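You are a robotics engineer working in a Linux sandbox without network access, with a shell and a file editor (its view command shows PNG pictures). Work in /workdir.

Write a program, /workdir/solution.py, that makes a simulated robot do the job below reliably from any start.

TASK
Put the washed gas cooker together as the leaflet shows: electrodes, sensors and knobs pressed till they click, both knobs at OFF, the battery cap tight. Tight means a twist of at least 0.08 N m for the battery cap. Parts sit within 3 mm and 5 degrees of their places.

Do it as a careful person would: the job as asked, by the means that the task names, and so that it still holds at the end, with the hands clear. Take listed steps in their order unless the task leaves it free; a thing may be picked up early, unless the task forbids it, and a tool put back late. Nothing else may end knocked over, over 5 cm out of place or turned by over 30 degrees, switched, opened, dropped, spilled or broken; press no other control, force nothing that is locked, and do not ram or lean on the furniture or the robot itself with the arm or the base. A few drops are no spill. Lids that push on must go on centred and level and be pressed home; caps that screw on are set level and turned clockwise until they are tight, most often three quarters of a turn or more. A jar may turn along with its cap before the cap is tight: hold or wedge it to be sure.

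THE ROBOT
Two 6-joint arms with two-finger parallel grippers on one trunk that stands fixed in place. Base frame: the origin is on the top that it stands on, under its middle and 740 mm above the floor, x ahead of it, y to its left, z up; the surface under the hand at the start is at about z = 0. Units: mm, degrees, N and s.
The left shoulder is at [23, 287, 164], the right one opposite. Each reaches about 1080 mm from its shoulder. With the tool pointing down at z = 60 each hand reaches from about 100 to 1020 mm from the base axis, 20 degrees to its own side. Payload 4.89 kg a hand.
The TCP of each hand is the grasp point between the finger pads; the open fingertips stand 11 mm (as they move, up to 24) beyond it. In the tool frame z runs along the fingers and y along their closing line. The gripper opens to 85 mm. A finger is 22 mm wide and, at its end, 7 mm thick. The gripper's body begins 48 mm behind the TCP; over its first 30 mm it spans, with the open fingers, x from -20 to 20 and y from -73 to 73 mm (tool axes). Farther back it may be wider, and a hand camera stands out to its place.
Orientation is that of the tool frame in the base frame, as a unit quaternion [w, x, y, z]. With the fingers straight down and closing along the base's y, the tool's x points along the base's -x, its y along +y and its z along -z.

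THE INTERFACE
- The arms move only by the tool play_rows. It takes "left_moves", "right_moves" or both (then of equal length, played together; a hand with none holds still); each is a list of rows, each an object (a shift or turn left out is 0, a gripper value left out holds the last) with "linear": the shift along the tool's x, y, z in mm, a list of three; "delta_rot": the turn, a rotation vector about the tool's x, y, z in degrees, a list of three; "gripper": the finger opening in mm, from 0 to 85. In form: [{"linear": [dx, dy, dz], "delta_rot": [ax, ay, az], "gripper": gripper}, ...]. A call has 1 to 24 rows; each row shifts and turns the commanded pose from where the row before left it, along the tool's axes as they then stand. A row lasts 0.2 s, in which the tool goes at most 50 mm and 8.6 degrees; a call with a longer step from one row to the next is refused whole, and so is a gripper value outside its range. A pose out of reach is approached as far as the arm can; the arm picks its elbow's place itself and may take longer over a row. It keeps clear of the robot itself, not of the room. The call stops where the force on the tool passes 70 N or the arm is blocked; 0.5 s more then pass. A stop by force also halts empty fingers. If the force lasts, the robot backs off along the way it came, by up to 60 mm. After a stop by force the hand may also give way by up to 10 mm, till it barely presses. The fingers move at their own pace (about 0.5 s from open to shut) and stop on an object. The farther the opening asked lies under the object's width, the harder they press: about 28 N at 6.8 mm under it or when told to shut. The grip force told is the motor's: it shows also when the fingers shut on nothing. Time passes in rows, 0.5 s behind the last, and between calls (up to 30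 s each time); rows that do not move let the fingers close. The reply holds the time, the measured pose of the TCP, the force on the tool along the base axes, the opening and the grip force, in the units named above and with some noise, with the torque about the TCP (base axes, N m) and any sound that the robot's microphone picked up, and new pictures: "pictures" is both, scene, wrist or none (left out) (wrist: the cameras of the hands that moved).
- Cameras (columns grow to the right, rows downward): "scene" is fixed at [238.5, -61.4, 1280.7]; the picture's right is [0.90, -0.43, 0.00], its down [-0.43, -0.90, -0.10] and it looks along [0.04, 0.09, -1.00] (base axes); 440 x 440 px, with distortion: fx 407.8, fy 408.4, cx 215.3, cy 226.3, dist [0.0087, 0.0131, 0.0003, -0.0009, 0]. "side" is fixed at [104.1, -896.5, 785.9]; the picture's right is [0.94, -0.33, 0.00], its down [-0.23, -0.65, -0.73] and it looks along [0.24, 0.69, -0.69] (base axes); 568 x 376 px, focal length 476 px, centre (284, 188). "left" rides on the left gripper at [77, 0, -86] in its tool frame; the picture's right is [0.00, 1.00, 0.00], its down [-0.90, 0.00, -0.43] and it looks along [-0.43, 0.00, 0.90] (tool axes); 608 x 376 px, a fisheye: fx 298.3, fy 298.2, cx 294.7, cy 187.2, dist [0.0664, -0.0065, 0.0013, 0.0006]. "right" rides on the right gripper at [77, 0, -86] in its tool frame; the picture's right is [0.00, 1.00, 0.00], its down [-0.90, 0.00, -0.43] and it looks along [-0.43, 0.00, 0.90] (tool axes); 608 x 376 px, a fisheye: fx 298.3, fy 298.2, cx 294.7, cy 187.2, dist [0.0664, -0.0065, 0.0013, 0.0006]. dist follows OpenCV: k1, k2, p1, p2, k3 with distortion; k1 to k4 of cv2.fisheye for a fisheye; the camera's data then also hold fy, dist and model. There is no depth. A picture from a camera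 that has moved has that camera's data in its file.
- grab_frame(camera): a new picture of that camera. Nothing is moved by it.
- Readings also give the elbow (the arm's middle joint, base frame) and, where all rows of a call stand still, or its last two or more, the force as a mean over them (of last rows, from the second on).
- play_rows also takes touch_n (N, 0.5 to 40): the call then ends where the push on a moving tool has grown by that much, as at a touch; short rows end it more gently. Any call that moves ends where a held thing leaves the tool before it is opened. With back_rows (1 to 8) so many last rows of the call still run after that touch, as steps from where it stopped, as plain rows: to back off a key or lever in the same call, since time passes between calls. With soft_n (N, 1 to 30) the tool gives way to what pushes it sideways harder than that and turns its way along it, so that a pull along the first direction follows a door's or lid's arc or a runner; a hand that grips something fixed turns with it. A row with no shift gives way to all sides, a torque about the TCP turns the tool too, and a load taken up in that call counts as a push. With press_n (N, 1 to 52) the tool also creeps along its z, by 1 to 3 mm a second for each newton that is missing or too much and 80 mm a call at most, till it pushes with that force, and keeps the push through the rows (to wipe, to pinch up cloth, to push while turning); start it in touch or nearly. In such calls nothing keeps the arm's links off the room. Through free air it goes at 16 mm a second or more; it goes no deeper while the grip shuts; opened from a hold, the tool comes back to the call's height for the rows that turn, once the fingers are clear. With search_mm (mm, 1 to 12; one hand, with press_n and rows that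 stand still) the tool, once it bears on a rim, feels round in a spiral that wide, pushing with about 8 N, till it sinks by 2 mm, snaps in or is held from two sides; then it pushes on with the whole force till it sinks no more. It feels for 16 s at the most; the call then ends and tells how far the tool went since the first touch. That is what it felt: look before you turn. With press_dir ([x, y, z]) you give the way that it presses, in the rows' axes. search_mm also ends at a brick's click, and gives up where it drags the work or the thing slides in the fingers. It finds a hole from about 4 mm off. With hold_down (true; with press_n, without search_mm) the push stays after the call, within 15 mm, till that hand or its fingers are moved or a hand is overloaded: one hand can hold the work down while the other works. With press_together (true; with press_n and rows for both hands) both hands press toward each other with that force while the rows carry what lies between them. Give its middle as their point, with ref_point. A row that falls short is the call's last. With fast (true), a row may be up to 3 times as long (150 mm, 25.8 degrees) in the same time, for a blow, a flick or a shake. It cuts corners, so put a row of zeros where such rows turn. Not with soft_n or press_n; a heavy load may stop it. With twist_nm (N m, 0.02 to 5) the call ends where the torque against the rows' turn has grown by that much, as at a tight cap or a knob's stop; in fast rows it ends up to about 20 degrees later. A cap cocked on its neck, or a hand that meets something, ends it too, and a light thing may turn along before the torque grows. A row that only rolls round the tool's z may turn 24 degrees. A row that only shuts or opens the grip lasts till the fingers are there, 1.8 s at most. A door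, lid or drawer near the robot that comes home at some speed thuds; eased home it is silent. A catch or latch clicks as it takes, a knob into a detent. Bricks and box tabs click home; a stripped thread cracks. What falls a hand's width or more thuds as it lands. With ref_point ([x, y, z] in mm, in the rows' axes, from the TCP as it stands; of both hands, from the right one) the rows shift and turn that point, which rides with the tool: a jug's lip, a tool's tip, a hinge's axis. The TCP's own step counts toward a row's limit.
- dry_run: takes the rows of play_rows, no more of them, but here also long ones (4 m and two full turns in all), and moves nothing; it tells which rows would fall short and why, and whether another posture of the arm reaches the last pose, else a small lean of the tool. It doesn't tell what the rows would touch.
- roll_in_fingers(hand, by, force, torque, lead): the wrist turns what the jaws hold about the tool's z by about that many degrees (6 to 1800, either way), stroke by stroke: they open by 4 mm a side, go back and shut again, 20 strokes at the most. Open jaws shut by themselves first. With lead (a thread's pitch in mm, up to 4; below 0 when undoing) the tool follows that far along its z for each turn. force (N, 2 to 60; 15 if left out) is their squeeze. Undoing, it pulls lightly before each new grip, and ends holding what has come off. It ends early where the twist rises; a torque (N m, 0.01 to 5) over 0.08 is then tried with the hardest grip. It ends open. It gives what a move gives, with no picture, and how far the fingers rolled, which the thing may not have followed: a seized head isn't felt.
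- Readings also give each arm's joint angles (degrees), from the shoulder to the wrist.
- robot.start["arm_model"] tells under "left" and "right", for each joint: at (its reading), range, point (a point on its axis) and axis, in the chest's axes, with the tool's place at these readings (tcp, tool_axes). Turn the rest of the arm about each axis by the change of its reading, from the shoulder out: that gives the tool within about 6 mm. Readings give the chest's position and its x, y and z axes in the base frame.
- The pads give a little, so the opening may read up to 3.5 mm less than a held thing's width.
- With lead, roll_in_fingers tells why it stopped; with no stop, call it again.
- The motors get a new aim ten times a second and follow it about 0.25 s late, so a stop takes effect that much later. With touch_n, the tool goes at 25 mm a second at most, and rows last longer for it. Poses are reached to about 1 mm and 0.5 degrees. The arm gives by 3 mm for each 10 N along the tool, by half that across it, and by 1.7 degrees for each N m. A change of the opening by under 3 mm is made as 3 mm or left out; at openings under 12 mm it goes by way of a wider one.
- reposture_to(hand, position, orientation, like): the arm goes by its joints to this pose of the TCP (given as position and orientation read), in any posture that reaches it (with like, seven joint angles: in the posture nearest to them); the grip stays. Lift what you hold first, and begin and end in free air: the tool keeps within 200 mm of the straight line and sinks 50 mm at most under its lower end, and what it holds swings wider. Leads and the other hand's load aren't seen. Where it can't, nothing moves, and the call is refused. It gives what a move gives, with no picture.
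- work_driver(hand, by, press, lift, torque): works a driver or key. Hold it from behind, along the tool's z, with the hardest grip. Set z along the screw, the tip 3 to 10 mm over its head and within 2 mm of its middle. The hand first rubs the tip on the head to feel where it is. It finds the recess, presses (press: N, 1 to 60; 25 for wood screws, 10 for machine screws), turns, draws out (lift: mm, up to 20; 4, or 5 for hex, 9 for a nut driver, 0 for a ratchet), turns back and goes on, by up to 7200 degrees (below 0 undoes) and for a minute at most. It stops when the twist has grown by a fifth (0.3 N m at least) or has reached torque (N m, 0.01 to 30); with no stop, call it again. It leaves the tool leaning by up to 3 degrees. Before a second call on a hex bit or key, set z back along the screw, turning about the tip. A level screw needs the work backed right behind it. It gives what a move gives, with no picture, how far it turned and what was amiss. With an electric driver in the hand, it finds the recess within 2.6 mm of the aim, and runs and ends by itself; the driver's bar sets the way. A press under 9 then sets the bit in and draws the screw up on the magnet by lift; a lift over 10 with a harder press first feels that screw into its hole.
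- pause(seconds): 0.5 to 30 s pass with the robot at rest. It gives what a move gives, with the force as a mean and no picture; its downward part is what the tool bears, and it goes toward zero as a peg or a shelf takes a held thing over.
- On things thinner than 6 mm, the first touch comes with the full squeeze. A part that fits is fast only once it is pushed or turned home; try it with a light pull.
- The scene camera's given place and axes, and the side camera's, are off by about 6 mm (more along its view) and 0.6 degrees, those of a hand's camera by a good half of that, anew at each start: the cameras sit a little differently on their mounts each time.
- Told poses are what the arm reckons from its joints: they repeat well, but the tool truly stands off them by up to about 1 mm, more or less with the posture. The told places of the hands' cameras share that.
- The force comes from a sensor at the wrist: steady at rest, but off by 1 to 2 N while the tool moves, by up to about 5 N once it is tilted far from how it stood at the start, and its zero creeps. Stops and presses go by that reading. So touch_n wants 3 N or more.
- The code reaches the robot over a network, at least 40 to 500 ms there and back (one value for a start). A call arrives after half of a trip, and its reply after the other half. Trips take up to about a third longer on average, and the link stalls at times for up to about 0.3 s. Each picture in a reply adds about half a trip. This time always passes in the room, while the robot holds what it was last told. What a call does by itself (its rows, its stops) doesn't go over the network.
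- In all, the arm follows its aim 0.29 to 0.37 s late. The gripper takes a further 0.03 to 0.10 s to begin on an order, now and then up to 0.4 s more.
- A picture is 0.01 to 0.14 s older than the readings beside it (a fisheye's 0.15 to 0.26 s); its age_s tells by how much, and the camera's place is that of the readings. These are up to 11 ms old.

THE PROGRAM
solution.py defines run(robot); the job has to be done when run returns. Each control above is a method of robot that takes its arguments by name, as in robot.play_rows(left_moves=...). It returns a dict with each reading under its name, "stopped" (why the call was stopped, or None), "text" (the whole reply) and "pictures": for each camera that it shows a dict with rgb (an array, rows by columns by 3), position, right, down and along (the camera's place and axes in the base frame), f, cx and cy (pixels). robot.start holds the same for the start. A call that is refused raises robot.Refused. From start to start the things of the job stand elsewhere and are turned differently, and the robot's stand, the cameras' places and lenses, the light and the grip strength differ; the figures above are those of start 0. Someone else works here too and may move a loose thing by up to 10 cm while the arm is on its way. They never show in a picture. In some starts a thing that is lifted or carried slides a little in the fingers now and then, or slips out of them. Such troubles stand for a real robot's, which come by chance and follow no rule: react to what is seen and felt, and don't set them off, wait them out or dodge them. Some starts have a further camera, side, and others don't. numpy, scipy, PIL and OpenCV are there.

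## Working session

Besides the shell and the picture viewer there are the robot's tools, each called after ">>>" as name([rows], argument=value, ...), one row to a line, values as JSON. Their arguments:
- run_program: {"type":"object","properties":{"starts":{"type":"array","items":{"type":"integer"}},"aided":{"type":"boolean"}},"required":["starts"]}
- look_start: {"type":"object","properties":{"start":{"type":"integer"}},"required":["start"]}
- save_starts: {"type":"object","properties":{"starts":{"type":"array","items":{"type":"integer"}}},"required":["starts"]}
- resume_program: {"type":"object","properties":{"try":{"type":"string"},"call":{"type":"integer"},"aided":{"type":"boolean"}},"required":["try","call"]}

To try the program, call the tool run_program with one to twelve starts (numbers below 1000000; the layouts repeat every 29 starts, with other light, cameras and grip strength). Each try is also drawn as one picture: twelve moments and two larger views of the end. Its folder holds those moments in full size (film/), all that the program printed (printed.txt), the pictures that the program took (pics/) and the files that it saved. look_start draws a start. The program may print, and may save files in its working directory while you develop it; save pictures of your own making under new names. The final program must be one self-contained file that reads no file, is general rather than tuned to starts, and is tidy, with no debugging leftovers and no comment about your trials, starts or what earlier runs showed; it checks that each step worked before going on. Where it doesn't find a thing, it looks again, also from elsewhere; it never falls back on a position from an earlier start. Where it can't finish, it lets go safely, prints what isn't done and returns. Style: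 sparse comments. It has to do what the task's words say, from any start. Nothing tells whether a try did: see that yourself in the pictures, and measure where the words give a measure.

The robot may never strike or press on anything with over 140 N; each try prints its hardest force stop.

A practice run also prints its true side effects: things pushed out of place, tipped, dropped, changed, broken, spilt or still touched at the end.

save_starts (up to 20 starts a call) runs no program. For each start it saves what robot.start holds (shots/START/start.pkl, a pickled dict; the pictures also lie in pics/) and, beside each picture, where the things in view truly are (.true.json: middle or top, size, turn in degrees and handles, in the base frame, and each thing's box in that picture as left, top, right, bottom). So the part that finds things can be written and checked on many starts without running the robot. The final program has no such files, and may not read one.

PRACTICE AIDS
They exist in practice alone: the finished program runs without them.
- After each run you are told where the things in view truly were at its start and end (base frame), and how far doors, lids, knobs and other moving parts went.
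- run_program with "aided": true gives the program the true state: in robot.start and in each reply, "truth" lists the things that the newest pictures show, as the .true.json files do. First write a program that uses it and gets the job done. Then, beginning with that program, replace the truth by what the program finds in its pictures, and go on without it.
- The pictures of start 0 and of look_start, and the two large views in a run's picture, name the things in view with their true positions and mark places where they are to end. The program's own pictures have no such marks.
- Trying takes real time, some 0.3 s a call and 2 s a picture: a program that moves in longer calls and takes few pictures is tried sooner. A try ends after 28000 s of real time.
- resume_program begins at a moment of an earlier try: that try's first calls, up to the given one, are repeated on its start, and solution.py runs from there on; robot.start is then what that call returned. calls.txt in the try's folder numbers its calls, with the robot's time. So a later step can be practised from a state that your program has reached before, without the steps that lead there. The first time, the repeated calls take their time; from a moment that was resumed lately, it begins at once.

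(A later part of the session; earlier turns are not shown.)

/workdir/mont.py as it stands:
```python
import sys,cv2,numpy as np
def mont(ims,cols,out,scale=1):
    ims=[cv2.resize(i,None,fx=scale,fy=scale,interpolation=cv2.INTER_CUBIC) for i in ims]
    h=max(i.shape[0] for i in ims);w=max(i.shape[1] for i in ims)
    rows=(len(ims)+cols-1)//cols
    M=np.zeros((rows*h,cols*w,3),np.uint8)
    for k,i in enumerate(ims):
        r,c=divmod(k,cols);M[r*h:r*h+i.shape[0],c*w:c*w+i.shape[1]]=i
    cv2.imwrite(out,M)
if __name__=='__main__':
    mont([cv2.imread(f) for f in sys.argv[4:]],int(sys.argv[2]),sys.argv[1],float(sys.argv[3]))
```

```bash
cd /workdir && sed -n 375,450p runs/021_start19/debug.txt | cut -c1-220; tail -30 runs/021_start19/debug.txt | cut -c1-200; sed -n 1,60p dev/load.py
```

```text
== 16 battery 0 # 361 1176.3
  plan direct left [ 259. -129.   25.] tilt 0 0.0 14 55 [ 90. 156.  -0.] 8.0 [353.  -5.  32.] 0
  look [ 258.6 -128.1   -0. ] [0.4 0. ] 0.8  False
  at [0.1 0.2 0.5] [0.8 0.3 0.6]
  shut [0.1 0.3 0.5] [0.9 0.3 0.7] 14.0
  lifted [ 0.7 -0.1 -0.9] 14.0 50
   #367 play_rows {'pictures': 'wrist'} stopped in row 6 (left hand): the held thing left the tool; the commanded pose is now the measured one {'heard': 'thud'}
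battery: the left arm was stopped on its way
== 16 battery 1 # 367 1188.9
  LOST at [ 286. -100.  122.]
  hunt examine battery [ 286. -100.  122.] 4 # 372 cpu 132
  fallen? [ 264. -122.    7.] tilt 90 0.5 [ 0.79  2.4   0.2  -1.69 -6.06  0.    0.  ]
  fallen? [ 263. -122.    7.] tilt 90 0.5 [ 0.79  2.4   0.19 -1.54 -6.06  0.    0.  ]
  fallen? [ 274. -112.    7.] tilt 90 0.43 [ 0.69  2.4   0.2  -1.65 -6.06  0.    0.  ]
  hunt verify battery [ 264. -122.    7.] 8 # 377 cpu 144
  fallen? [ 264. -122.    7.] tilt 90 0.51 [ 0.79  4.81  0.23 -1.36 -6.06  0.    0.  ]
  fallen? [ 264. -122.    7.] tilt 90 0.51 [ 0.79  4.81  0.23 -1.29 -6.06  0.    0.  ]
  fallen? [ 280. -106.    7.] tilt 90 0.42 [ 0.52  4.8   0.54 -3.64 -6.27  0.    0.  ]
  hunt verify battery [299.   1.  30.] 12 # 382 cpu 152
  fallen? [300. -24.  28.] tilt 90 0.33 [ 0.45  4.41  0.37 -1.53  3.87  0.    0.  ]
  fallen? [299.  20.  29.] tilt 90 0.3 [ 0.44  4.01  0.29 -0.66  4.12  0.    0.  ]
  fallen? [298.  27.  29.] tilt 97 0.28 [ 0.41  3.48  0.33 -1.3   4.32  0.    0.  ]
  plan shift left [ 264. -122.    7.] tilt 90 4.0 14 55 [-47. 174.  -0.] 33.6 [138.  15.   7.] 90
  look [ 245.8 -139.2    7. ] [0.5 0.6] 0.25 [0.24 0.16] False
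  missing ['battery'] 5
  hunt examine battery [ 264. -122.    7.] 4 # 393 cpu 169
  fallen? [ 264. -122.    7.] tilt 90 0.58 [ 0.82  2.4   0.31 -1.19 -6.06  0.    0.  ]
  fallen? [ 264. -122.    7.] tilt 90 0.58 [ 0.82  2.4   0.31 -1.18 -6.06  0.    0.  ]
  fallen? [ 257. -129.    7.] tilt 90 0.42 [ 0.57  2.4   0.37 -1.35 -6.06  0.    0.  ]
== 16 battery 2 # 393 1328.5
  plan shift left [ 264. -122.    7.] tilt 90 4.0 14 55 [-47. 174.  -0.] 33.7 [138.  15.   7.] 90
  look [ 245.9 -139.2    7. ] [0.3 0.2] 0.23 [0.23 0.14] True
   #397 play_rows {'touch_n': 3} stopped in row 16 (left hand): the force on the tool changed by as much as was asked; the commanded pose now l 
  at [0.  0.2 0.7] [ 0.9 -0.1  1.1]
  shut [0.1 0.1 0.3] [0.6 0.9 2.4] 14.0
  lifted [ 0.6  0.2 -0.8] 14.0 49
   #402 play_rows {'touch_n': 3} stopped in row 14 (left hand): the force on the tool changed by as much as was asked; the commanded pose now l 
  set down [-0.2 -0.2  0.2] [ 1.  -0.1  0.7] 14.0
== 16 battery 3 # 404 1370.6
  plan direct left [150.  37.   7.] tilt 90 0.0 14 55 [139.  80. -37.] 12.5 [353.  -5.  32.] 0
  look [164.5  58.3   7. ] [ 50.7 180. ] 0.46 [0.46 0.44] False
== 16 battery 4 # 406 1377.8
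  plan shift left [152.  37.   7.] tilt 90 0.0 14 55 [156.  90.  -0.] 26.6 [138.  -5.   7.] 90
  look [164.8  58.3   7. ] [0.2 0. ] 0.37 [0.37 0.35] False
   #410 play_rows {'touch_n': 3} stopped in row 15 (left hand): the force on the tool changed by as much as was asked; the commanded pose now l 
  at [-0.4  0.8  0.7] [0.2 0.4 0.7]
  shut [-0.3  0.3  0.2] [0.9 0.2 1.5] 13.7
  lifted [ 0.4  0.  -0.6] 13.7 50
   #416 play_rows {'touch_n': 3} stopped in row 14 (left hand): the force on the tool changed by as much as was asked; the commanded pose now l 
  set down [-0.2  0.2  0.2] [0.8 0.1 0.9] 13.7
== 16 battery 5 # 418 1410.7
  plan direct left [150.  17.   7.] tilt 90 0.0 14 55 [139.  80. -37.] 12.5 [353.  -5.  32.] 0
  look [162.1  38.6   7. ] [ 49.8 179.5] 0.35 [0.35 0.29] False
== 16 battery 6 # 420 1417.9
  plan shift left [150.  17.   7.] tilt 90 0.0 14 55 [155.  91.   0.] 26.8 [138. -25.   7.] 90
  look [162.2  38.6   7. ] [0.  0.1] 0.41 [0.41 0.33] False
   #424 play_rows {'touch_n': 3} stopped in row 14 (left hand): the force on the tool changed by as much as was asked; the commanded pose now l 
  at [-0.1  0.3  0.5] [ 0.5 -0.1  1. ]
  shut [-0.2  0.3  0.1] [0.8 0.1 0.4] 13.7
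  lifted [ 0.7  0.1 -0.5] 13.7 49
   #430 play_rows {'touch_n': 3} stopped in row 14 (left hand): the force on the tool changed by as much as was asked; the commanded pose now l 
  set down [ 0.2 -0.2  0. ] [0.9 0.2 0.3] 13.7
== 16 battery 7 # 432 1450.8
  plan direct left [150.  -3.   7.] tilt 90 0.0 14 55 [139.  80. -37.] 12.6 [353.  -5.  32.] 0
  look [162.5  18.    7. ] [ 49.5 179.6] 0.36 [0.36 0.35] False
== 16 battery 8 # 434 1458.0
  plan shift left [150.  -4.   7.] tilt 90 0.0 14 55 [-156.  -91.    0.] 28.5 [138. -25.   7.] 90
  look [162.4  18.1   7. ] [0.1 0. ] 0.36 [0.32 0.36] False
   #438 play_rows {'touch_n': 3} stopped in row 15 (left hand): the force on the tool changed by as much as was asked; the commanded pose now l 
  at [ 0.3 -0.   0.5] [1.  0.3 1. ]
  shut [0.2 0.  0.2] [ 0.8 -0.2  1.3] 13.7
  lifted [ 0.9  0.2 -1. ] 13.7 50
   #444 play_rows {'touch_n': 3} stopped in row 14 (left hand): the force on the tool changed by as much as was asked; the commanded pose now l 
  set down [ 0.4 -0.3  0.2] [0.7 0.1 0.8] 13.7
== 16 battery 9 # 446 1490.2
  plan direct left [150.  -3.   7.] tilt 90 0.0 14 55 [139.  80. -37.] 12.6 [353.  -5.  32.] 0
  fallen? [232.  66.   7.] tilt 90 0.18 [ 0.5   3.    0.17 -6.62 -6.96  0.    0.  ]
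  fallen? [140. 161.  20.] tilt 35 0.11 [ 0.25  2.87  0.3  -6.32 -6.27  0.    0.  ]
  fallen? [136. 157.   7.] tilt 104 0.1 [  0.27   2.81   0.71 -13.51  -6.94   0.     0.  ]
  fallen? [146. 133.  47.] tilt 142 0.1 [0.19 2.63 0.37 0.66 9.09 0.   0.  ]
  fallen? [ 304. -174.   27.] tilt 90 0.47 [ 0.61  4.06  0.44 -1.33  3.66  0.    0.  ]
  fallen? [ 304. -148.   27.] tilt 90 0.45 [ 0.58  3.53  0.42 -1.48  3.66  0.    0.  ]
  fallen? [ 305. -189.   27.] tilt 90 0.43 [ 0.59  3.9   0.38 -1.96  3.28  0.    0.  ]
  fallen? [298. 109.  27.] tilt 90 0.47 [ 0.62  1.98  0.41 -1.76  2.89  0.    0.  ]
  fallen? [298. 118.  26.] tilt 90 0.44 [ 0.58  2.14  0.42 -3.15  2.22  0.    0.  ]
  fallen? [298.  94.  27.] tilt 90 0.42 [ 0.59  1.89  0.36 -1.66  3.19  0.    0.  ]
  fallen? [298.  92.  27.] tilt 90 0.46 [ 0.6   2.23  0.42 -2.06  3.19  0.    0.  ]
  fallen? [298. 102.  27.] tilt 90 0.43 [ 0.58  2.19  0.36 -1.88  3.28  0.    0.  ]
  fallen? [295. 167.  28.] tilt 90 0.41 [ 0.58  1.96  0.34 -0.86  4.12  0.    0.  ]
  hunt verify battery [ 224. -182.    7.] 13 # 580 cpu 277
  fallen? [ 224. -181.    7.] tilt 90 0.49 [ 0.73  4.81  0.25 -1.09 -6.06  0.    0.  ]
  fallen? [ 224. -181.    7.] tilt 90 0.49 [ 0.73  4.81  0.25 -1.16 -6.06  0.    0.  ]
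  fallen? [ 215. -179.    7.] tilt 90 0.38 [ 0.49  4.81  0.46 -1.21 -6.03  0.    0.  ]
  hunt verify battery [ 304. -174.   27.] 17 # 585 cpu 285
  fallen? [ 303. -153.   28.] tilt 90 0.34 [ 0.44  4.79  0.42 -1.01  3.8   0.    0.  ]
  fallen? [ 303. -154.   28.] tilt 90 0.32 [ 0.42  4.72  0.42 -1.    3.85  0.    0.  ]
  fallen? [ 304. -199.   28.] tilt 90 0.29 [ 0.39  4.75  0.39 -0.9   4.12  0.    0.  ]
  hunt verify battery [298. 109.  27.] 21 # 590 cpu 298
  fallen? [297.  82.  29.] tilt 90 0.37 [ 0.51  4.21  0.41 -0.46  4.48  0.    0.  ]
  fallen? [296. 116.  29.] tilt 90 0.37 [ 0.48  4.25  0.44 -0.48  4.11  0.    0.  ]
  fallen? [297.  95.  29.] tilt 90 0.37 [ 0.51  4.3   0.33 -0.43  4.11  0.    0.  ]
  hunt verify battery [300.  13.  27.] 25 # 595 cpu 311
  fallen? [299.   1.  29.] tilt 90 0.38 [ 0.51  4.81  0.42 -0.42  4.19  0.    0.  ]
  fallen? [299.   8.  29.] tilt 90 0.36 [ 0.51  4.81  0.43 -0.19  5.2   0.    0.  ]
  fallen? [300. -17.  29.] tilt 90 0.35 [ 0.47  4.81  0.4  -0.56  4.11  0.    0.  ]
END 596 2078.3 3385 325
import glob,pickle,json,sys,os,cv2,numpy as np
sys.path.insert(0,'/workdir')
from mont import mont
for _f in sorted(glob.glob('/workdir/src/*.py')): exec(compile(open(_f).read(),_f,'exec'))
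def pk(f): return pickle.load(open(f,'rb'))
def bgr(a): return np.ascontiguousarray(a[...,::-1])
def tool_of(rd,h):
    M=np.eye(4);M[:3,:3]=Rotation.from_quat(np.roll(rd[h+'_orientation'],-1)).as_matrix();M[:3,3]=rd[h+'_position'];return M
def oldview(l,mount=np.zeros(6)):
    v=View(l[2],mount,tool_of(l[3],l[1]));v.hide_fingers(l[3][l[1]+'_width']);return v
def overlay(v,T,E,scale=3,half=None,centre=None,g=0.8,mask=False):
    uv=v.project(apply(T,E[:,:3]))
    im=v.rgb.copy()
    if mask: im[v.free==0]=im[v.free==0]*.6+[0,0,90]
    c=np.round(uv.mean(0) if centre is None else v.project(np.array(centre,float))).astype(int)
    if half:
        hx,hy=half if isinstance(half,tuple) else (half,half)
        im=cv2.copyMakeBorder(im,400,400,400,400,0);c=np.clip(c,0,[607,375]);im=im[c[1]+400-hy:c[1]+400+hy,c[0]+400-hx:c[0]+400+hx];uv=uv-c+[hx,hy]
    im=(255*(im/max(1,im.max()))**g).astype(np.uint8)
    im=cv2.resize(bgr(im),None,fx=scale,fy=scale,interpolation=cv2.INTER_CUBIC)
    for p in uv: cv2.circle(im,tuple(np.round(((p+.5)*scale-.5)*8).astype(int).clip(-30000,30000)),8,(0,255,0),-1,cv2.LINE_AA,3)
    return cv2.rotate(im,cv2.ROTATE_180)
def freefit(views,model,P,names,spans=(5,3,2,1.5,1.5,1.5),mount=None):
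    # model(P,eye_world)->world edges ; fit the named dims
    x=np.array([P[n] for n in names],float)
    def px(x):
        Q=dict(P);Q.update(zip(names,x));out=[]
        for v in views:
            if mount: v.remount(np.array([Q[mount+str(i)] for i in range(6)]))
            out.append(model(Q,v.eye))
        return out
    for span in spans:
        sh=px(x);f=[seek_edges(v,s[:,:3],s[:,3:],span) for v,s in zip(views,sh)]
        uv,n,off,w0,seen=(np.concatenate(a) for a in zip(*f))
        J=[]
        for d in np.eye(len(x))*.02:
            s2=px(x+d);J.append(((np.vstack([v.project(s[:,:3]) for v,s in zip(views,s2)])-uv)*n).sum(1)/.02)
        J=np.clip(np.array(J).T,-30,30);st=np.zeros(len(x))
        for sc in (1,.5,.3,.3):
            w=w0/(1+((off-J@st)/(sc*span))**2)**2
            st=np.linalg.solve(J.T*w@J+np.eye(len(x))*.3,J.T*w@off)
        x=x+st
    px(x);P.update(zip(names,x));r=off-J@st
    print('met',round((w0*(abs(r)<1)).sum()/seen.sum(),2),'rms',round(np.sqrt((w*r*r).sum()/w.sum()),2),' '.join(f'{n}={P[n]:.2f}' for n in names))
def place(T,E): return np.hstack([apply(T,E[:,:3]),E[:,3:]@T[:3,:3].T])
def circ(r,z,c=(0,0),n=40): return circle(r,z,c,n)
def cont(rims,eye,c=(0,0),n=40,hole=False):
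    circles=np.array([circle(r,z,c,n) for r,z in rims]);sight=circles[...,:3]-eye
    reach=(sight/-sight[...,2:]*np.cross(circles[...,3:],Z)).sum(-1)
    return circles[np.argmin(reach,0) if hole else np.argmax(reach,0),np.arange(n)]
def seg(a,b,n): 
    a,b=np.array(a,float),np.array(b,float);return np.hstack([a+np.outer((np.arange(n)+.5)/n,b-a),np.tile((b-a)/norm(b-a),(n,1))])
def readlog(run):
    f=open(sorted(glob.glob(f'/workdir/runs/{run}*/log.pkl'),key=len)[0],'rb');out=[]
    while True:
        try: out.append(pickle.load(f))
        except Exception: return out
class FakeRobot:
    def __init__(s,start): s.start=start
def logviews(L,mounts=None):
```

```bash
cd /workdir && cat src/d_parts.py
```

```text
# ---------------------------------------------------------------- the cooker and its parts
# The cooker's frame lies in the middle of its plate, x to the rear, y to the left.

def tube(bore, radius, height):
    return Shape((bore, 0), (radius, 0), (radius, height), (bore, height))


def facing(yaw, lean=0.0, roll=0.0):
    """A hand that points down. Its camera trails the heading yaw; a positive lean lifts the camera."""
    return turn(Z, yaw) @ turn(X, roll) @ turn(Y, lean) @ DOWN


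@dataclass
class Hold:
    """A way to grip a part: the tool's pose in the part's frame.

    The hand comes along its fingers from back mm away. Shutting may shift the part: the tool then has the pose shut."""
    pose: np.ndarray
    width: float
    opening: float
    cost: float = 0
    shut: np.ndarray = None
    back: float = 0

    @property
    def carrying(self):
        return replace(self, pose=self.pose if self.shut is None else self.shut,
                       opening=min(self.opening, self.width + 13, self.width * 2.5))

    def turned(self, T, cost=0):
        return replace(self, pose=T @ self.pose, shut=T @ self.carrying.pose, cost=self.cost + cost)


@dataclass(eq=False)
class Kind:
    """A round part. The fingers reach down its widest wall to the height reach; entry is the depth of its seat."""
    name: str
    colour: str
    shape: Shape
    reach: float
    entry: float
    push: float = 6
    turns = np.arange(0, 360, 15)
    look_back = 55
    drop = 0
    round = True

    @property
    def clicks(self):
        return self.push >= 20

    @property
    def thickness(self):
        """What lies between the fingers."""
        return 2 * self.shape.radius if self.shape.bore < 30 else 5

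    @property
    def wall(self):
        """The heights between which the part is widest."""
        heights = self.shape.profile[self.shape.profile[:, 0] > self.shape.radius - 1.5, 1]
        return heights.min(), heights.max()

    @property
    def reversal(self):
        """Turns the part upside down about the middle of its widest wall."""
        return shift(z=sum(self.wall)) @ turn(X, 180)

    def edges(self, eye):
        return self.shape.edges(eye)

    def outline(self, eye):
        edges = self.edges(eye)
        return edges[edges[:, 2] > 0.45 * self.shape.height] if eye[2] > 2 * norm(eye[:2]) else edges

    def skin(self, eye):
        """Points on the surface that show the part's colour."""
        p = self.shape.profile
        if abs(eye[2]) < 0.4 * norm(eye[:2]):
            return compass(heading_of(eye) + np.arange(-35, 36, 5)) * self.shape.radius + Z * np.mean(self.wall)
        areas = (p[:, 0] ** 2 - np.roll(p[:, 0], -1) ** 2) * np.sign(eye[2])
        return circle(*(p + np.roll(p, -1, 0))[areas.argmax()] / 2, count=24)[:, :3]

    def patches(self, eye):
        return [(self.colour, self.skin(eye))]

    def corners(self):
        return self.shape.corners

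    def surface(self):
        return self.shape.surface

    def hull(self):
        r, h = self.shape.radius, self.shape.height
        return np.vstack([circle(r, z, count=int(max(6, r / 2)))[:, :3] for z in (0, h)])

    def pieces(self):
        """Convex pieces that together cover the part."""
        if self.shape.bore < 30:
            return [self.hull()]
        return [np.vstack([compass([a, a + 22.5]) * r + z * Z for r, z in self.shape.profile])
                for a in np.arange(0, 360, 22.5)]

    def bears(self, T, xy):
        return norm(xy - T[:2, 3]) < self.shape.radius

    def posts(self, T):
        """The part as obstacles."""
        if tilt_of(T) < 4:
            return self.upright_posts(T)
        return [(x, y, 0, 3, z) for x, y, z in apply(T, self.corners())]

    def upright_posts(self, T):
        return self.shape.posts(T[:3, 3])

    def laid(self, T):
        """The part in the attitude T with its middle over the origin and its lowest point at z = 0."""
        x, y, _ = apply(T, Z * self.shape.height / 2)
        return shift(-x, -y, -apply(T, self.corners())[:, 2].min()) @ T

    def restings(self):
        return [shift()]

    def tumblings(self):
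        """Attitudes that stand for all in which the part may lie after a fall, by their tilt."""
        return {tilt: [self.laid(turn(Z, yaw) @ turn(Y, -tilt)) for yaw in np.arange(count) * 360 / count]
                for tilt, count in ((0, 1), (14, 6), (28, 10), (45, 12), (66, 16), (90, 16))}

    def alikes(self, T):
        """The poses that have much the same outline, the likeliest first."""
        return [T, T @ self.reversal]

    def across(self, reach, lean, room=13):
        width = 2 * self.shape.radius
        corner = np.sign(lean) * np.interp(abs(lean), (0, 12, 22, 42, 55), (0, 3, 7, 7, 9))
        drop = (11 - abs(corner)) * np.sin(np.radians(abs(lean)))
        pose = shift(z=reach + drop) @ facing(0, lean) @ shift(x=corner, z=-fingertip(width))
        return Hold(pose, width, min(width + room, 85), abs(lean) / 4)

    def holds(self, thing):
        """Grips that serve to fit the part."""
        holds = [self.across(self.reach, lean) for lean in (0, 12, 22, 32, 42, -12, -22, -32)]
        return holds[:1] + [hold.turned(shift(), 12 * (self in (KNOB, BATTERY_CAP))) for hold in holds[1:]]

    def shifting_holds(self, thing, rng=None):
        """Grips that only lift the part out of a tight place, or turn it over."""
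        low, high = self.wall
        holds = [self.across(reach, lean, room).turned(shift(), cost + (13 - room) / 2)
                 for reach, cost in ((low + 1.2, 0), (max(high - 9, low + 2.5), 3), (high - 3.5, 9))
                 for lean in (0, 22, -22, 42, -42, 60, -52) for room in (13, 6)]
        return [hold.turned(self.reversal) for hold in holds] if thing.overturned else holds


class SpillRing(Kind):
    """Too wide for the jaws; it hangs level when the pads lie flat on its sloping wall."""
    look_back = 85
    drop = 4.5

    @property
    def reversal(self):
        return shift(z=self.shape.height) @ turn(X, 180)

    def pinch(self, roll, depth):
        """A hand that rolls less than the wall slopes gets deeper; the ring then swings until its wall lies flat."""
        width = 5 + (41 - roll) / 5.5
        pose = shift(y=-self.shape.radius, z=14.2) @ facing(0, roll=roll) @ shift(y=width / 2 - 0.7, z=depth - fingertip(5))
        shut = shift(y=1.35 - self.shape.radius, z=14.2) @ facing(0, roll=41) @ shift(z=depth - fingertip(5))
        return [Hold(pose @ T, 5, width + 7.5, cost, shut @ T) for T, cost in ((shift(), 0), (turn(Z, 180), 1))]

    def holds(self, thing):
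        return self.pinch(8, 12)

    def shifting_holds(self, thing, rng=None):
        middle = shift(y=-(self.shape.bore + 8.4), z=7.4)
        if thing.overturned:
            return [hold.turned(middle @ turn(X, 180) @ inverse(middle)) for hold in self.pinch(41, 7)]
        return self.holds(thing) + [hold.turned(shift(), cost) for roll, depth, cost in (
            (-5, 11, 4), (22, 10, 6), (8, 8.5, 12), (35, 7.5, 14)) for hold in self.pinch(roll, depth)]


class PanSupport(Kind):
    """A ring with four fins; it is gripped by one of them."""
    turns = np.arange(0, 360, 90)
    look_back = 120
    round = False

    def edges(self, eye):
        edges = [self.shape.edges(eye - 10.5 * Z) + np.r_[10.5 * Z, 0, 0, 0]]
        for yaw in self.turns:
            T = turn(Z, yaw)
            near = 2.55 * np.sign(apply(inverse(T), eye)[1])
            edges.append(moved(T, np.vstack([
                segment((31, -near, 58.3), (75, -near, 58.3)), segment((31, near, 46.8), (65, near, 46.8)),
                segment((30.5, -2, 58.3), (30.5, 2, 58.3), 1.3), segment((75.3, -2, 58.3), (75.3, 2, 58.3), 1.3)])))
        return np.vstack(edges)

    def skin(self, eye):
        return super().skin(eye) + 10.5 * Z

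    def corners(self):
        fins = [compass(self.turns) * r + z * Z for r, z in [(72, 0), (75, 38)] + [(r, 58) for r in range(31, 76, 11)]]
        return np.vstack(fins + [super().corners() + 10.5 * Z])

    def surface(self):
        return self.corners()

    def hull(self):
        return np.vstack([circle(76, 10, count=32)[:, :3]] + [compass(self.turns) * 74 + z * Z for z in (0, 58)])

    def pieces(self):
        fin = [(x, y, z) for y in (-3, 3) for x, z in ((30, 46), (30, 59), (76, 59), (76, 46))]
        leg = list(itertools.product((65, 76), (-3, 3), (0, 59)))
        return ([piece + 10.5 * Z for piece in super().pieces()]
                + [apply(turn(Z, yaw), piece) for yaw in self.turns for piece in (fin, leg)])

    def upright_posts(self, T):
        fins = apply(T, [out * r for out in compass(self.turns) for r in range(33, 76, 8)])
        return [(*T[:2, 3], 67, 76, T[2, 3] + 18)] + [(x, y, 0, 4.5, z + 59) for x, y, z in fins]

    def restings(self):
        return [turn(Z, yaw) for yaw in range(0, 90, 6)]

    def alikes(self, T):
        return [T @ turn(Z, yaw) for yaw in range(0, 90, 10)]

    def holds(self, thing):
        return [Hold(shift(x=-43, z=self.reach) @ facing(yaw, lean) @ shift(z=-fingertip(5)), 5, 20, cost)
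                for yaw, lean, cost in ((0, 0, 0), (180, 0, 2), (0, 20, 5), (0, -20, 5), (180, 20, 6), (180, -20, 6))]

    def shifting_holds(self, thing, rng=None):
        return self.holds(thing) + [Hold(shift(x=-60, z=47) @ facing(yaw, lean) @ shift(z=-fingertip(5)), 5, 20, 9)
                                    for yaw in (0, 180) for lean in (0, 45, -45)]


class Rod(Kind):
    """A slim part. Lying (x up), it is gripped with a leaning hand, so that it can be stood up."""

    def skin(self, eye):
        spots = compass(heading_of(eye) + np.array([-25, 0, 25])) * self.shape.radius
        return np.vstack([spots + Z * z for z in (17, 20, 23, 26)])

    def patches(self, eye):
        top = circle(self.shape.radius * 0.7, self.shape.profile[:, 1][-4], count=12)[:, :3]
        flank = [(self.colour, self.skin(eye))] * int(eye[2] < 5 * norm(eye[:2]))
        return flank + [('white' if self is BATTERY else self.colour, top)] * int(eye[2] > 2 * norm(eye[:2]))

    def posts(self, T):
        if tilt_of(T) < 20:
            return self.upright_posts(T)
        spots = apply(T, np.outer(np.linspace(0.1, 0.9, 6) * self.shape.height, Z))
        return [(x, y, 0, self.shape.radius, z + self.shape.radius) for x, y, z in spots]

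    def restings(self):
        return [self.laid(turn(Z, yaw) @ LYING) for yaw in range(0, 360, 15)] + [shift()] * (self is BATTERY)

    def tumblings(self):
        return {tilt: [self.laid(turn(Z, yaw) @ turn(Y, tilt - 90) @ LYING) for yaw in np.arange(count) * 360 / count]
                for tilt, count in ((0, 1), (42, 12), (68, 24), (90, 24))}

    def alikes(self, T):
        return super().alikes(T) if tilt_of(T) > 25 else [T]

    def holds(self, thing):
        if not thing.lying:
            return super().holds(thing)
        r, holds = self.shape.radius, []
        for lean in (30, 25, 36, 42, 20):
            along = self.reach + min(1.8 * r / np.tan(np.radians(lean)), 19.5)
            pose = shift(0.5 - r, 0, along) @ inverse(LYING) @ facing(180, -lean) @ shift(x=-11, z=-fingertip(2 * r))
            holds.append(Hold(pose, 2 * r, 2 * r + 9, abs(lean - 30) / 3))
        return holds

    def lying_hold(self, yaw, lean, aside, room=9):
        """A grip whose closing line is turned by yaw from across the part. The part lies aside of the pads' middle."""
        r, length, askew = self.shape.radius, self.shape.height, abs(wrap(yaw, 180))
        (cos, sin, _), (upright, slanted, _) = compass([askew, lean])
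        width = 2 * r if askew <= 45 else length * sin
        opening = max(2 * r, min(length, 22 / max(cos, 0.1)) * sin + 2 * r * cos * (askew < 70)) + room
        depth = (r - 0.5 - 11 * abs(slanted) + aside * slanted) / upright
        pose, shut = (shift(z=length * (0.56 if askew < 45 else 0.5)) @ inverse(LYING) @ facing(a, lean)
                      @ shift(x=aside, z=depth - fingertip(width))
                      for a in (yaw, yaw - wrap(yaw, 180) * (askew <= 45)))
        cost = np.interp(askew, (0, 30, 45, 60, 75, 90), (0, 3, 12, 14, 6, 5)) + abs(lean) / 5 + (9 - room)
        return Hold(pose, width, opening, cost + abs(aside - 7 * np.sign(lean)) / 2, shut)

    def shifting_holds(self, thing, rng=None):
        """A lying part may be lifted across its width, by its ends, or askew. With rng, the grips are drawn at
        random from all that would do."""
        if not thing.lying:
            return super().shifting_holds(thing)
        askew = [(0, 0), (0, 5), (15, 7), (30, 7), (42, 7), (55, 7)]
        across = askew + [(0, 12), (15, 0), (30, 12)]
        by_ends = [(0, 0), (0, 4.5), (0, 8), (10, 5), (10, -2), (25, 7), (42, 8), (55, 8)]
        styles = {0: across, 15: askew, 30: askew, 45: askew[:4], 60: askew[:2], 75: askew[:2], 90: by_ends}
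        grips = [(yaw, *style) for yaw in range(0, 360, 15) for lean, aside in styles[abs(wrap(yaw, 180))]
                 for style in {(lean, aside), (-lean, -aside)}]
        if rng:
            drawn = np.column_stack([rng.uniform(0, 360, 1500), rng.normal(0, 16, 1500), rng.uniform(-14, 14, 1500)])
            grips = [(*grip, 5.5) for grip in drawn if self.grasps(*grip)]
        holds = [self.lying_hold(*grip) for grip in grips]
        return holds + [hold.turned(shift(x=self.shape.radius - 2), 10) for hold in holds if thing.perched]

    def grasps(self, yaw, lean, aside):
        """Whether both pads would meet the lying part."""
        askew = abs(wrap(yaw, 180))
        swing = np.cos(np.radians(askew)) * self.shape.height / 2 * (askew > 45)
        lift = 11 * abs(np.sin(np.radians(lean))) - (aside - swing * np.sign(lean)) * np.sin(np.radians(lean))
        return abs(aside) + swing < (14 - askew / 6 if askew <= 45 else 10) and lift < self.shape.radius - 1.5


class Rack(Kind):
    round = False

    def restings(self):
        return [turn(Z, yaw) for yaw in range(-90, 90, 3)]

    def bears(self, T, xy):
        return np.all(np.abs((xy - T[:2, 3]) @ T[:2, :2]) < (18, 90), -1)

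    def skin(self, eye):
        return np.array([(x, y, 17.8) for x in (-11, 11) for y in range(-80, 81, 20)])

    def hull(self):
        return np.array(list(itertools.product((-18, 18), range(-90, 91, 45), (0, 17.8))))

    def edges(self, eye):
        corners = [(18, 90, 17.8), (-18, 90, 17.8), (-18, -90, 17.8), (18, -90, 17.8)]
        return np.vstack([segment(a, b, 5) for a, b in zip(corners, np.roll(corners, 1, 0))]
                         + [circle(2.5, 17.8, (0, y), 10) for y in RACK_HOLES])

    def upright_posts(self, T):
        return [(x, y, 0, 7, 18) for x, y, _ in apply(T, [(x, y, 0) for x in (-11.5, 0, 11.5)
                                                          for y in np.linspace(-84, 84, 21)])]


# Redness, yellowness and lightness against the table's wood: the usual values and their spread.
COLOURS = {'navy': ((-0.17, -0.39, -1.05), (0.06, 0.1, 0.35)), 'black': ((-0.1, -0.19, -0.8), (0.06, 0.08, 0.35)),
           'grey': ((-0.12, -0.21, 0.1), (0.06, 0.08, 0.4)), 'white': ((-0.1, -0.17, 0.3), (0.06, 0.08, 0.3)),
           'brass': ((0.04, 0.26, 0), (0.09, 0.2, 0.45)), 'copper': ((0.26, 0.1, -0.25), (0.11, 0.13, 0.4)),
           'red': ((0.8, -0.1, -0.5), (0.35, 0.2, 0.5)), 'wood': ((0.08, 0.03, 0), (0.08, 0.1, 0.4)),
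           'blue': ((-0.2, -0.3, -0.85), (0.17, 0.22, 0.35))}
PLANES = np.array([4, 8, 13, 18, 24, 50, 58, 66, 70, 75, 80, 85, 112, 120])
LYING = turn(Z, 180) @ turn(Y, -90)
PINS = SENSOR, ELECTRODE = [
    Rod(name, colour, Shape((0, 0), (2.1, 0), (2.1, 9), (4.4, 9), (4.4, 28), (tip, 28), (tip, 33), (0, 33)), 12.5, 9, 24)
    for name, colour, tip in (('flame sensor', 'copper', 1.8), ('spark electrode', 'white', 1.2))]
BATTERY = Rod('battery', 'blue', Shape((0, 0), (7, 0), (7, 48.7), (2.5, 48.7), (2.5, 50), (0, 50)), 40, 42)
BATTERY_CAP = Kind('battery cap', 'red', tube(0, 14.1, 23.8), 8, 11, 4)
BEZEL = Kind('knob bezel', 'grey', Shape((9, 0), (26.4, 0), (26.2, 7), (9, 8.1)), 1.2, 9)
KNOB = Kind('gas knob', 'black', Shape((0, 0), (19.1, 0), (17.7, 23.7), (0, 23.7)), 8, 15, 24)
PAN_SUPPORT = PanSupport('pan support', 'black', tube(67.6, 75.5, 7), 43, 8)
RACK = Rack('rack', 'wood', tube(0, 18, 18), 0, 0)
RACK_HOLES = (-72, -36, 36, 72)


class Burner:
    def __init__(self, size, y, grown):
        self.centre = np.array([40, y, 0])
        g = grown
        self.disc = Shape((0, 0), (38.8 + g, 0), (38.8 + g, 5.1), (10, 6), (10, 15), (8.4, 17), (0, 17))
        self.sockets = [self.centre + compass(a) * (31.45 + g) for a in (-45, 45)]
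        self.cups = self.centre + compass([0, 90, 180, 270]) * 72
        self.stem = np.array([-83, y, 0])
        self.spill_ring = SpillRing(f'{size} spill ring', 'navy', Shape(
            (40.25 + g, 1), (46 + g, 0), (55.9 + g, 14.2), (53.5 + g, 14.2)), 0, 42)
        collar = [(21, 14.7), (20.8, 20.2), (18.2, 20.4), (18.2, 15), (10.9, 15)] if g else [
            (13.5, 14.5), (13.4, 19.8), (11.2, 20)]
        self.head = Kind(f'{size} burner head', 'grey', Shape(
            (10.9, 0), (21.9 + g, 0), (21.9 + g, 14.6), *collar), 3, 12)
        self.flame_ring = Kind(f'{size} flame ring', 'brass', Shape(
            (14.4 + g, 0), (22 + g, 0), (22 + g, 11.5), (15.3 + g, 11)), 2, 7)
        self.cap = Kind(f'{size} burner cap', 'black', Shape(
            (0, 0), (13 + g, 0), (13 + g, 6.5), (22 + g, 6.5), (22 + g, 14), (0, 14)), 7.5, 8)


BURNERS = [Burner('large', 103, 7.05), Burner('small', -103, 0)]
PLATE = np.array([(130, 209.7, 0), (-130, 209.7, 0), (-130, -209.7, 0), (130, -209.7, 0)])
PLATE_HEIGHT = 61.5
PLATE_RIM = np.vstack([segment(a, b, 6) for a, b in zip(PLATE, np.roll(PLATE, 1, 0))])
BODY = np.vstack([PLATE_RIM[:, :3], PLATE_RIM[:, :3] - PLATE_HEIGHT * Z])
SOCKET, CUP, BATTERY_TUBE = tube(2.6, 5.8, 15.4), tube(6.2, 8.2, 6.6), tube(7.7, 10, 8.1)
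STEM = Shape((0, 0), (8.35, 0), (8.35, 6.2), (3, 8), (3, 23.5), (0, 23.5))
FITTINGS = [(BATTERY_TUBE, np.array([-83, 0, 0]))] + [
    fitting for b in BURNERS for fitting in [(b.disc, b.centre), (STEM, b.stem)]
    + [(SOCKET, p) for p in b.sockets] + [(CUP, p) for p in b.cups]]


def cooker_edges(eye):
    return np.vstack([PLATE_RIM] + [circle(3, 0, (-116.3, b.centre[1])) for b in BURNERS]
                     + [shape.edges(eye - p) + np.r_[p, 0, 0, 0] for shape, p in FITTINGS])


@dataclass(eq=False)
class Seat:
    """Where a part belongs, in the cooker's frame."""
    kind: Kind
    pose: np.ndarray
    thing: object = None


def seats():
    """All places, in the leaflet's order."""
    out = [Seat(kind, frame(b.sockets[i] + 6.5 * Z)) for i, kind in enumerate((SENSOR, ELECTRODE)) for b in BURNERS]
    for name, z in (('spill_ring', 0), ('head', 6), ('flame_ring', 20.6), ('cap', 25.6)):
        out += [Seat(getattr(b, name), frame(b.centre + z * Z)) for b in BURNERS]
    out += [Seat(PAN_SUPPORT, frame(b.centre)) for b in BURNERS]
    out += [Seat(BEZEL, frame(b.stem)) for b in BURNERS] + [Seat(BATTERY, shift(-83, 0, -29.5))]
    return out + [Seat(KNOB, frame(b.stem + 9.6 * Z, 180 * Z)) for b in BURNERS] + [Seat(BATTERY_CAP, shift(-83, 0, 0))]


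@dataclass(eq=False)
class Thing:
    kind: Kind
    pose: np.ndarray
    score: float = 1
    seated: bool = False
    doubted: bool = False
    fast: bool = False
    pushed: bool = False

    @property
    def lying(self):
        return isinstance(self.kind, Rod) and 25 < tilt_of(self.pose) < 155

    @property
    def overturned(self):
        return not self.lying and tilt_of(self.pose) > 112

    @property
    def perched(self):
        """Whether it rests askew or on something else."""
        if self.lying:
            return self.middle[2] > self.kind.shape.radius + 3
        return tilt_of(self.pose) > 7

    @property
    def middle(self):
        return apply(self.pose, Z * self.kind.shape.height / 2)

    def beside(self, other):
        return norm((other.middle - self.middle)[:2]) < 9 + min(self.kind.shape.radius, other.kind.shape.radius) / 3

    def sits_at(self, goal):
        D = inverse(goal) @ self.pose
        turned = abs(wrap(heading_of(D[:3, 0]), 90 if self.kind is PAN_SUPPORT else 360))
        if turned > 5 and self.kind in (PAN_SUPPORT, KNOB):
            return False
        aside = inverse(goal)[:3] @ np.r_[self.middle, 1] - Z * self.kind.shape.height / 2
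        return norm(aside[:2]) < 2.7 and abs(aside[2]) < 3 and tilt_of(D) < (9 if self.kind in PINS else 4.5)

    def edges(self, eye):
        """A slim part that stands in the rack shows only what is above it."""
        edges = self.kind.edges(eye)
        racked = isinstance(self.kind, Rod) and not self.lying and 2 < self.pose[2, 3] < 12
        return edges[edges[:, 2] + self.pose[2, 3] > 17.5] if racked else edges

    def turned(self):
        """The poses that look alike, or nearly."""
        return [self.pose] if self.lying else [self.pose @ turn(Z, a) for a in self.kind.turns]
```

```bash
cd /workdir && cat src/e_find.py; sed -n 60,140p dev/load.py; cat dev/t32.py
```

```text
# ---------------------------------------------------------------- finding things

class Chart:
    """A patch of the table as a grid: rows along x, columns along y."""

    def __init__(self, low, high, pitch):
        self.pitch = pitch
        self.xy = np.stack(np.meshgrid(*(np.arange(a, b, pitch) for a, b in zip(low, high)), indexing='ij'), -1)

    def points(self, z):
        return np.dstack([self.xy, np.full(self.xy.shape[:2], z)])

    def picture(self, view, z, window=np.s_[:, :]):
        """What a view shows on a level plane, and where it is not hidden."""
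        uv = view.project(self.points(z)[window])
        return sample(view.rgb, uv), cv2.erode(sample(view.free, uv), np.ones((5, 5), np.uint8))

    def stamp(self, points, values, size):
        """A correlation kernel that holds the values at the points."""
        half = int(size / self.pitch) + 2
        kernel = np.zeros((2 * half + 1, 2 * half + 1), np.float32)
        np.add.at(kernel, tuple((points[:, :2] / self.pitch + half).round().astype(int).T), values)
        return kernel


def correlate(image, kernel):
    return cv2.filter2D(image.astype(np.float32), -1, kernel, borderType=cv2.BORDER_CONSTANT)


def slopes(image, blur):
    image = cv2.GaussianBlur(image, (0, 0), blur)
    return np.stack([cv2.Sobel(image, cv2.CV_32F, 0, 1), cv2.Sobel(image, cv2.CV_32F, 1, 0)]) / 8


def find_cooker(views, low, high, pitch):
    """Seeks the pale plate with its two burner discs; gives its pose and how well it matches."""
    chart = Chart(np.array(low) - 230, np.array(high) + 230, pitch)
    outline = np.vstack([segment(a, b, 3) for a, b in zip(PLATE, np.roll(PLATE, -1, 0))])
    rims = np.vstack([circle(b.disc.radius, 0, b.centre[:2]) for b in BURNERS])
    inward, warmer, seen = 0, 0, 0
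    for view in views:
        rgb, free = chart.picture(view, PLATE_HEIGHT)
        pale, warm = slopes(np.log(rgb[..., 2] + 10), 1.2), slopes(hue_of(rgb).sum(-1), 1.2)
        inward, warmer = (total + free * g / (norm(g, 0) + soft)
                          for total, g, soft in ((inward, pale, 0.03), (warmer, warm, 0.015)))
        seen = seen + free
    inward, warmer = (total / np.maximum(seen, 1) ** 0.5 for total in (inward, warmer))
    best, edge = (-1, None), int(230 / pitch)
    for yaw in np.arange(-16, 16.1, 2):
        score = 0
        for field, edges, sign in ((inward, outline, 1), (warmer, outline, -1), (warmer, rims, -1)):
            edges = moved(turn(Z, yaw), edges)
            normals = sign * np.cross(Z, edges[:, 3:]) / len(edges) / 3
            score = score + sum(correlate(field[i], chart.stamp(edges, normals[:, i], 250)) for i in (0, 1))
        score = score[edge:-edge, edge:-edge]
        if score.max() > best[0]:
            spot = chart.xy[edge:-edge, edge:-edge].reshape(-1, 2)[score.argmax()]
            best = score.max(), upright(*spot, PLATE_HEIGHT, yaw)
    return best[::-1]


def sharpness(eye, points):
    return np.interp(norm(points - eye), (120, 330, 440), (3, 1, 0))


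class Search:
    """Seeks parts in a patch of the table, in several views at once."""
    BORDER = 50

    def __init__(self, views, low, high, planes=PLANES):
        self.views, self.planes = views, planes
        self.charts = {pitch: Chart(low, high, pitch) for pitch in (1, 2)}
        self.fields = {}

    def field(self, z, pitch):
        """Edge directions on a level plane, as cosine and sine of the doubled angle; off-plane edges fade."""
        if (z, pitch) not in self.fields:
            chart = self.charts[pitch]
            total = np.zeros((3, *chart.xy.shape[:2]), np.float32)
            for view in self.views:
                first, last = ((view.eye[:2] + d - chart.xy[0, 0]) // pitch for d in (-310, 310))
                window = tuple(slice(int(max(a, 0)), int(max(b, 0))) for a, b in zip(first, last))
                if chart.xy[window].size:
                    rgb, free = chart.picture(view, z, window)
                    tones = np.dstack([np.log(rgb.mean(-1) + 10), hue_of(rgb) * np.float32(2)])
                    a, b = slopes(tones, 0.8)
                    strength = (a * a + b * b).sum(-1) + 0.05 ** 2
                    weight = free * sharpness(view.eye, chart.points(z)[window])
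                    total[:, *window] += weight * np.stack([(a * a - b * b).sum(-1), (2 * a * b).sum(-1), strength]) / strength
            self.fields[z, pitch] = [np.pad(part / (total[2] + 0.15), self.BORDER) for part in total[:2]]
        return self.fields[z, pitch]

    def match(self, kind, T, pitch):
        """How well the outline of a part in the attitude T meets the edges, all over the chart."""
        edges = moved(T, kind.outline(apply(inverse(T), 1e4 * Z)))
        a, b = edges[:, 3], edges[:, 4]
        weights = np.column_stack([b * b - a * a, -2 * a * b]) / (a * a + b * b).sum()
        levels = self.planes[np.abs(edges[:, 2:3] - self.planes).argmin(1)]
        rows, columns = self.charts[pitch].xy.shape[:2]
        score = np.zeros((rows, columns), np.float32)
        for (i, j), z, pair in zip((edges[:, :2] / pitch + self.BORDER).round().astype(int), levels, weights):
            for field, weight in zip(self.field(z, pitch), pair):
                cv2.scaleAdd(field[i:i + rows, j:j + columns], weight, score, score)
        return score

    def candidates(self, kind, restings, allowed, count):
        """The poses at which a part, resting in one of the given ways, matches best. allowed maps xy to a mask, or
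        to one for each resting."""
        pitch = 1 if kind.shape.radius < 10 else 2
        xy = self.charts[pitch].xy
        best, which = np.zeros(xy.shape[:2], np.float32), np.zeros(xy.shape[:2], int)
        for index, (T, mask) in enumerate(zip(restings, np.broadcast_to(allowed(xy), (len(restings), *best.shape)))):
            score = self.match(kind, T, pitch) * mask if mask.any() else 0
            which[score > best] = index
            best = np.maximum(score, best)
        poses = []
        while len(poses) < count and best.any():
            i, j = map(int, np.unravel_index(best.argmax(), best.shape))
            poses.append(shift(*xy[i, j]) @ restings[which[i, j]])
            cv2.circle(best, (j, i), int(np.clip(kind.shape.radius, 12, 20) / pitch), 0, -1)
        return poses


def tone_of(view, points):
    points = points[view.shows(points)]
    if len(points) < 4:
        return np.full(3, np.nan)
    rgb = sample(view.rgb, view.project(points))
    return np.median(np.column_stack([hue_of(rgb), np.log(rgb.mean(1) + 10)]), 0)


def colour_match(kind, T, view):
    """How well a part's colours suit its kind, taken against the wood round it or else the table's usual tone."""
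    middle = apply(T, Z * kind.shape.height / 2)
    floor = PLATE_HEIGHT * (middle[2] > PLATE_HEIGHT)
    grounds = [tone_of(view, circle(max(kind.shape.radius, 12) + 10, floor, middle[:2], 32)[:, :3])]
    if view.wood is not None:
        grounds += [view.wood, np.r_[view.wood[:2], grounds[0][2] - 0.3]]
    misfits = [(tone_of(view, apply(T, points)) - grounds - COLOURS[colour][0]) / COLOURS[colour][1]
               for colour, points in kind.patches(apply(inverse(T), view.eye))]
    return np.nan_to_num(np.exp(-0.75 * np.mean(np.square(misfits), (0, 2)))).max()


def stem_contrast(view, T):
    """How much the end of a lying pin's stem stands out. Its other end is shorter, and would leave this spot bare."""
    def across(heights):
        spots = np.array([[(0, y, z) for y in np.arange(-6, 6.1, 0.75)] for z in heights])
        rgb = sample(view.rgb, view.project(apply(T, spots))).mean(0)
        tones = np.column_stack([3 * hue_of(rgb), np.log(rgb.mean(1) + 10)])
        return tones - np.linspace(tones[:3].mean(0), tones[-3:].mean(0), len(tones))

    stem, beyond = across((1, 1.8, 2.6, 3.4)), across((-3, -2.2, -1.4))
    return min(norm(stem)[6:11].mean(), norm((stem - beyond)[7:10].mean(0)))


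def best_views(thing, views, count, least=0.4, share=0.3):
    probes = apply(thing.pose, thing.kind.hull())
    worth = [sharpness(v.eye, thing.middle) * max(v.shows(probes).mean() - least, 0) for v in views]
    return [views[i] for i in np.argsort(worth)[::-1][:count] if worth[i] > share * max(worth)]


def judge(thing, views, spans=(4, 3, 2, 1.5)):
    """Fits a resting part to the best views of it; gives the pose and a score, or no score if none shows it."""
    kind, T, views = thing.kind, thing.pose, best_views(thing, views, 3)
    if not views:
        return T, None
    middle, results = shift(*thing.middle), []
    for start in [T, T @ kind.reversal] if thing.lying else [T]:
        def pose_of(x):
            return middle @ upright(x[0], x[1], 0, x[2]) @ inverse(middle) @ start

        x, met, _ = fit(views, thing.edges, pose_of, np.zeros(3),
                        (3, 3, 8 if thing.lying or not kind.round else 0.001), spans)
        colours = [colour_match(kind, pose_of(x), view) for view in views]
        score = met * ((max(colours) + np.mean(colours)) / 2) ** 0.5
        stem = np.mean([stem_contrast(view, pose_of(x)) for view in views]) if kind in PINS else 0
        results.append((score + stem, pose_of(x), score))
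    judge.last = [r[0] for r in results], met, colours  #D
    return max(results, key=lambda result: result[0])[1:]


def line_up_knob(view, T):
    """Turns a knob's pose so that its x lies along the white line; also tells how well the line was seen."""
    angles = np.arange(0, 360, 3)
    rays = compass(angles)[:, None] * np.arange(7, 16)[:, None] + 24 * Z
    light = sample(view.rgb, view.project(apply(T, rays))).mean((1, 2))
    light = sum(weight * np.roll(light, k) for k, weight in ((-8, -1.5), (-1, 1), (0, 1), (1, 1), (8, -1.5)))
    middle = T @ turn(Z, angles[light.argmax()]) @ shift(x=9, z=24)
    sides = np.vstack([segment((-6.5, y, 0), (6.5, y, 0), 0.5) for y in (-2, 2)])
    middle, met, seen = refine([view], lambda eye: sides, middle, (0, 2, 0, 0, 0, 30), (4, 3, 2, 1.5, 1.5, 1.5))
    return T @ turn(Z, heading_of((inverse(T) @ middle)[:3, 0])), met * seen
def logviews(L,mounts=None):
    rdg=dict(L[0][2]);fr=FakeRobot(L[0][2]);H={s:Hand(fr,s,rdg) for s in('left','right')};H['left'].other,H['right'].other=H['right'],H['left']
    out=[]
    for n,(name,kw,r,tag) in enumerate(L):
        H['left'].note(r)
        for c in r.get('pictures',{}):
            if c in H:
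                if mounts: H[c].mount=mounts[c]
                v=H[c].view(r);v.side=c;v.n=n;v.tag=tag;v.width=H[c].width;out.append(v)
    return out
def unproj(v,uv,z):
    from scipy.optimize import least_squares
    g=v.eye+v.pose[:3,2]*(z-v.eye[2])/v.pose[2,2]
    return least_squares(lambda p:v.project(np.array([*p,z]))-uv,g[:2]).x
def why(job,hand,T,w,thing,landing=True):
    q=hand.arm.joints(T)
    if q is None: return 'no ik'
    room=job.room(hand,thing,True);tb=hand_balls(w);near,far,hb=hand.arm.balls(q,tb)
    c=[room.clearance(hb[:,i:i+1],landing)[0] for i in range(len(tb))];i=int(np.argmin(c))
    links=np.concatenate([near,far],1);links[...,3]+=8
    own=np.concatenate([near[:,:8],hand.arm.column[None]],1)
    return f'q={q.round()} hand {c[i]:.1f} ball {tb[i].round()} at {hb[0,i,:3].round(1)} links {room.clearance(links)[0]:.0f} own {ball_gap(hb,own)[0]-22:.0f} {ball_gap(far[:,5:],own)[0]-20:.0f} {ball_gap(hb[:,1:4],far[:,:9])[0]-12:.0f}'
def truth_of(s):
    out={}
    for f in sorted(glob.glob(f'/workdir/shots/{s%29}/**/*.true.json',recursive=True)):
        d=json.load(open(f));d=d if isinstance(d,list) else d.get('things',d)
        for t in d: out[(t['name'],tuple(t['centre']))]=t
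    return list(out.values())
def true_cooker(s):
    t=[t for t in truth_of(s) if 'cooker' in t['name']][0]
    return upright(*t['centre'][:2],61.4,wrap(t['yaw']+90,180))@shift(x=-7.7)
def startviews(st):
    rdg=dict(st);fr=FakeRobot(st);H={s:Hand(fr,s,rdg) for s in('left','right')};H['left'].other,H['right'].other=H['right'],H['left']
    vs=[H[s].view(st) for s in H]
    for c in('scene','side'):
        if c in st['pictures']:
            v=View(st['pictures'][c]);v.hide_balls(np.vstack([h.balls() for h in H.values()]+[MAST]));vs.append(v)
    return vs
def survey_data(run):
    d=glob.glob(f'/workdir/runs/{run}')[0];L=readlog(run);st=pk(d+'/state.pkl')
    V=logviews(L,{s:st[s][1] for s in st});C=[st[s][0] for s in st][-1]
    return [v for v in V if v.n>0],C
def data(s):
    C,D=pk(f'/workdir/data/{s}.pkl');V=[]
    for d in D:
        v=View.__new__(View);v.__dict__.update(d);v.rgb=v.rgb.astype(np.float32);V.append(v)
    return C,V
def datasets(): return sorted(int(os.path.basename(f)[:-4]) for f in glob.glob('/workdir/data/*.pkl'))
KINDS={k.name:k for k in {s.kind for s in seats()}}
def kind_of(n): return KINDS.get({'ignition battery':'battery','white spark electrode':'spark electrode','copper flame sensor':'flame sensor'}.get(n,n))
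def mosaic(C,V,pitch=1.0,low=None,high=None,z=3):
    ch=Chart(low or (0,C[1,3]-620),high or (780,C[1,3]+620),pitch);best=np.zeros(ch.xy.shape[:2]);im=np.zeros(best.shape+(3,))
    for v in V:
        v=v.without(apply(C,BODY));rgb,free=ch.picture(v,z);q=free*1000./norm(ch.points(5)-v.eye);q[q<1000/520]=0
        m=q>best;im[m]=rgb[m];best[m]=q[m]
    return ch,bgr(im.astype(np.uint8))
def offline_bench(s,C):
    b=Bench(FakeRobot(pk(f'/workdir/shots/{s%29}/start.pkl')));b.cooker=C
    for h in b.hands: h.calibrated=True
    return b
import re
def textof(run):
    d=glob.glob(f'/workdir/runs/{run}')[0];return open(d+'/debug.txt' if os.path.exists(d+'/debug.txt') else d+'/printed.txt').read()
def mounts_of(run):
    M={'left':np.zeros(6),'right':np.zeros(6)}
    for l in textof(run).split('\n'):
        if l.startswith('calibrated'): M[l.split()[1]]=np.array(re.findall(r'\[([^\]]*)\]',l)[1].split(),float)
    return M
def grid(ims,n,f='/tmp/a.png'):
    ims=list(ims)
    while len(ims)%n: ims.append(ims[0]*0)
    cv2.imwrite(f,np.vstack([np.hstack(ims[i:i+n]) for i in range(0,len(ims),n)]))
def label(im,t): cv2.putText(im,t,(5,18),0,.55,(0,255,0),2);return im
KINDS['rack']=RACK
def bench_from_log(run):
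    tx=textof(run).split('\n');s=int(run.split('start')[1]);C=true_cooker(s);b=offline_bench(s,C)
    for l in tx:
        if l.startswith('=='): break
        if l.startswith('  found'):
            k=KINDS[l[8:l.index('[')].strip()];m=np.array(re.findall(r'\[([^\]]*)\]',l)[0].split(),float);a=float(l.split(']')[1].split()[0])
            T=upright(*m,a)@shift(-k.shape.height/2)@LYING if isinstance(k,Rod) and m[2]<15 else upright(*m[:2],round(m[2]-k.shape.height/2)*(isinstance(k,Rod)),a)
import sys; sys.path.insert(0,'/workdir/dev')
from load import *
ims=[]
for a in sys.argv[1:]:
    run,n0,p=a.split(':');p=np.array(p.split(','),float);n0=int(n0)
    V=[v for v in views_of(run,n0,n0+14) if v.shows(p[None])[0]]
    V=sorted(V,key=lambda v:norm(v.eye-p))[:2]
    ims+=[crop(v,p,(70,55),2,f'{run[9:]}:{v.n}') for v in V]
show(ims,4)
```

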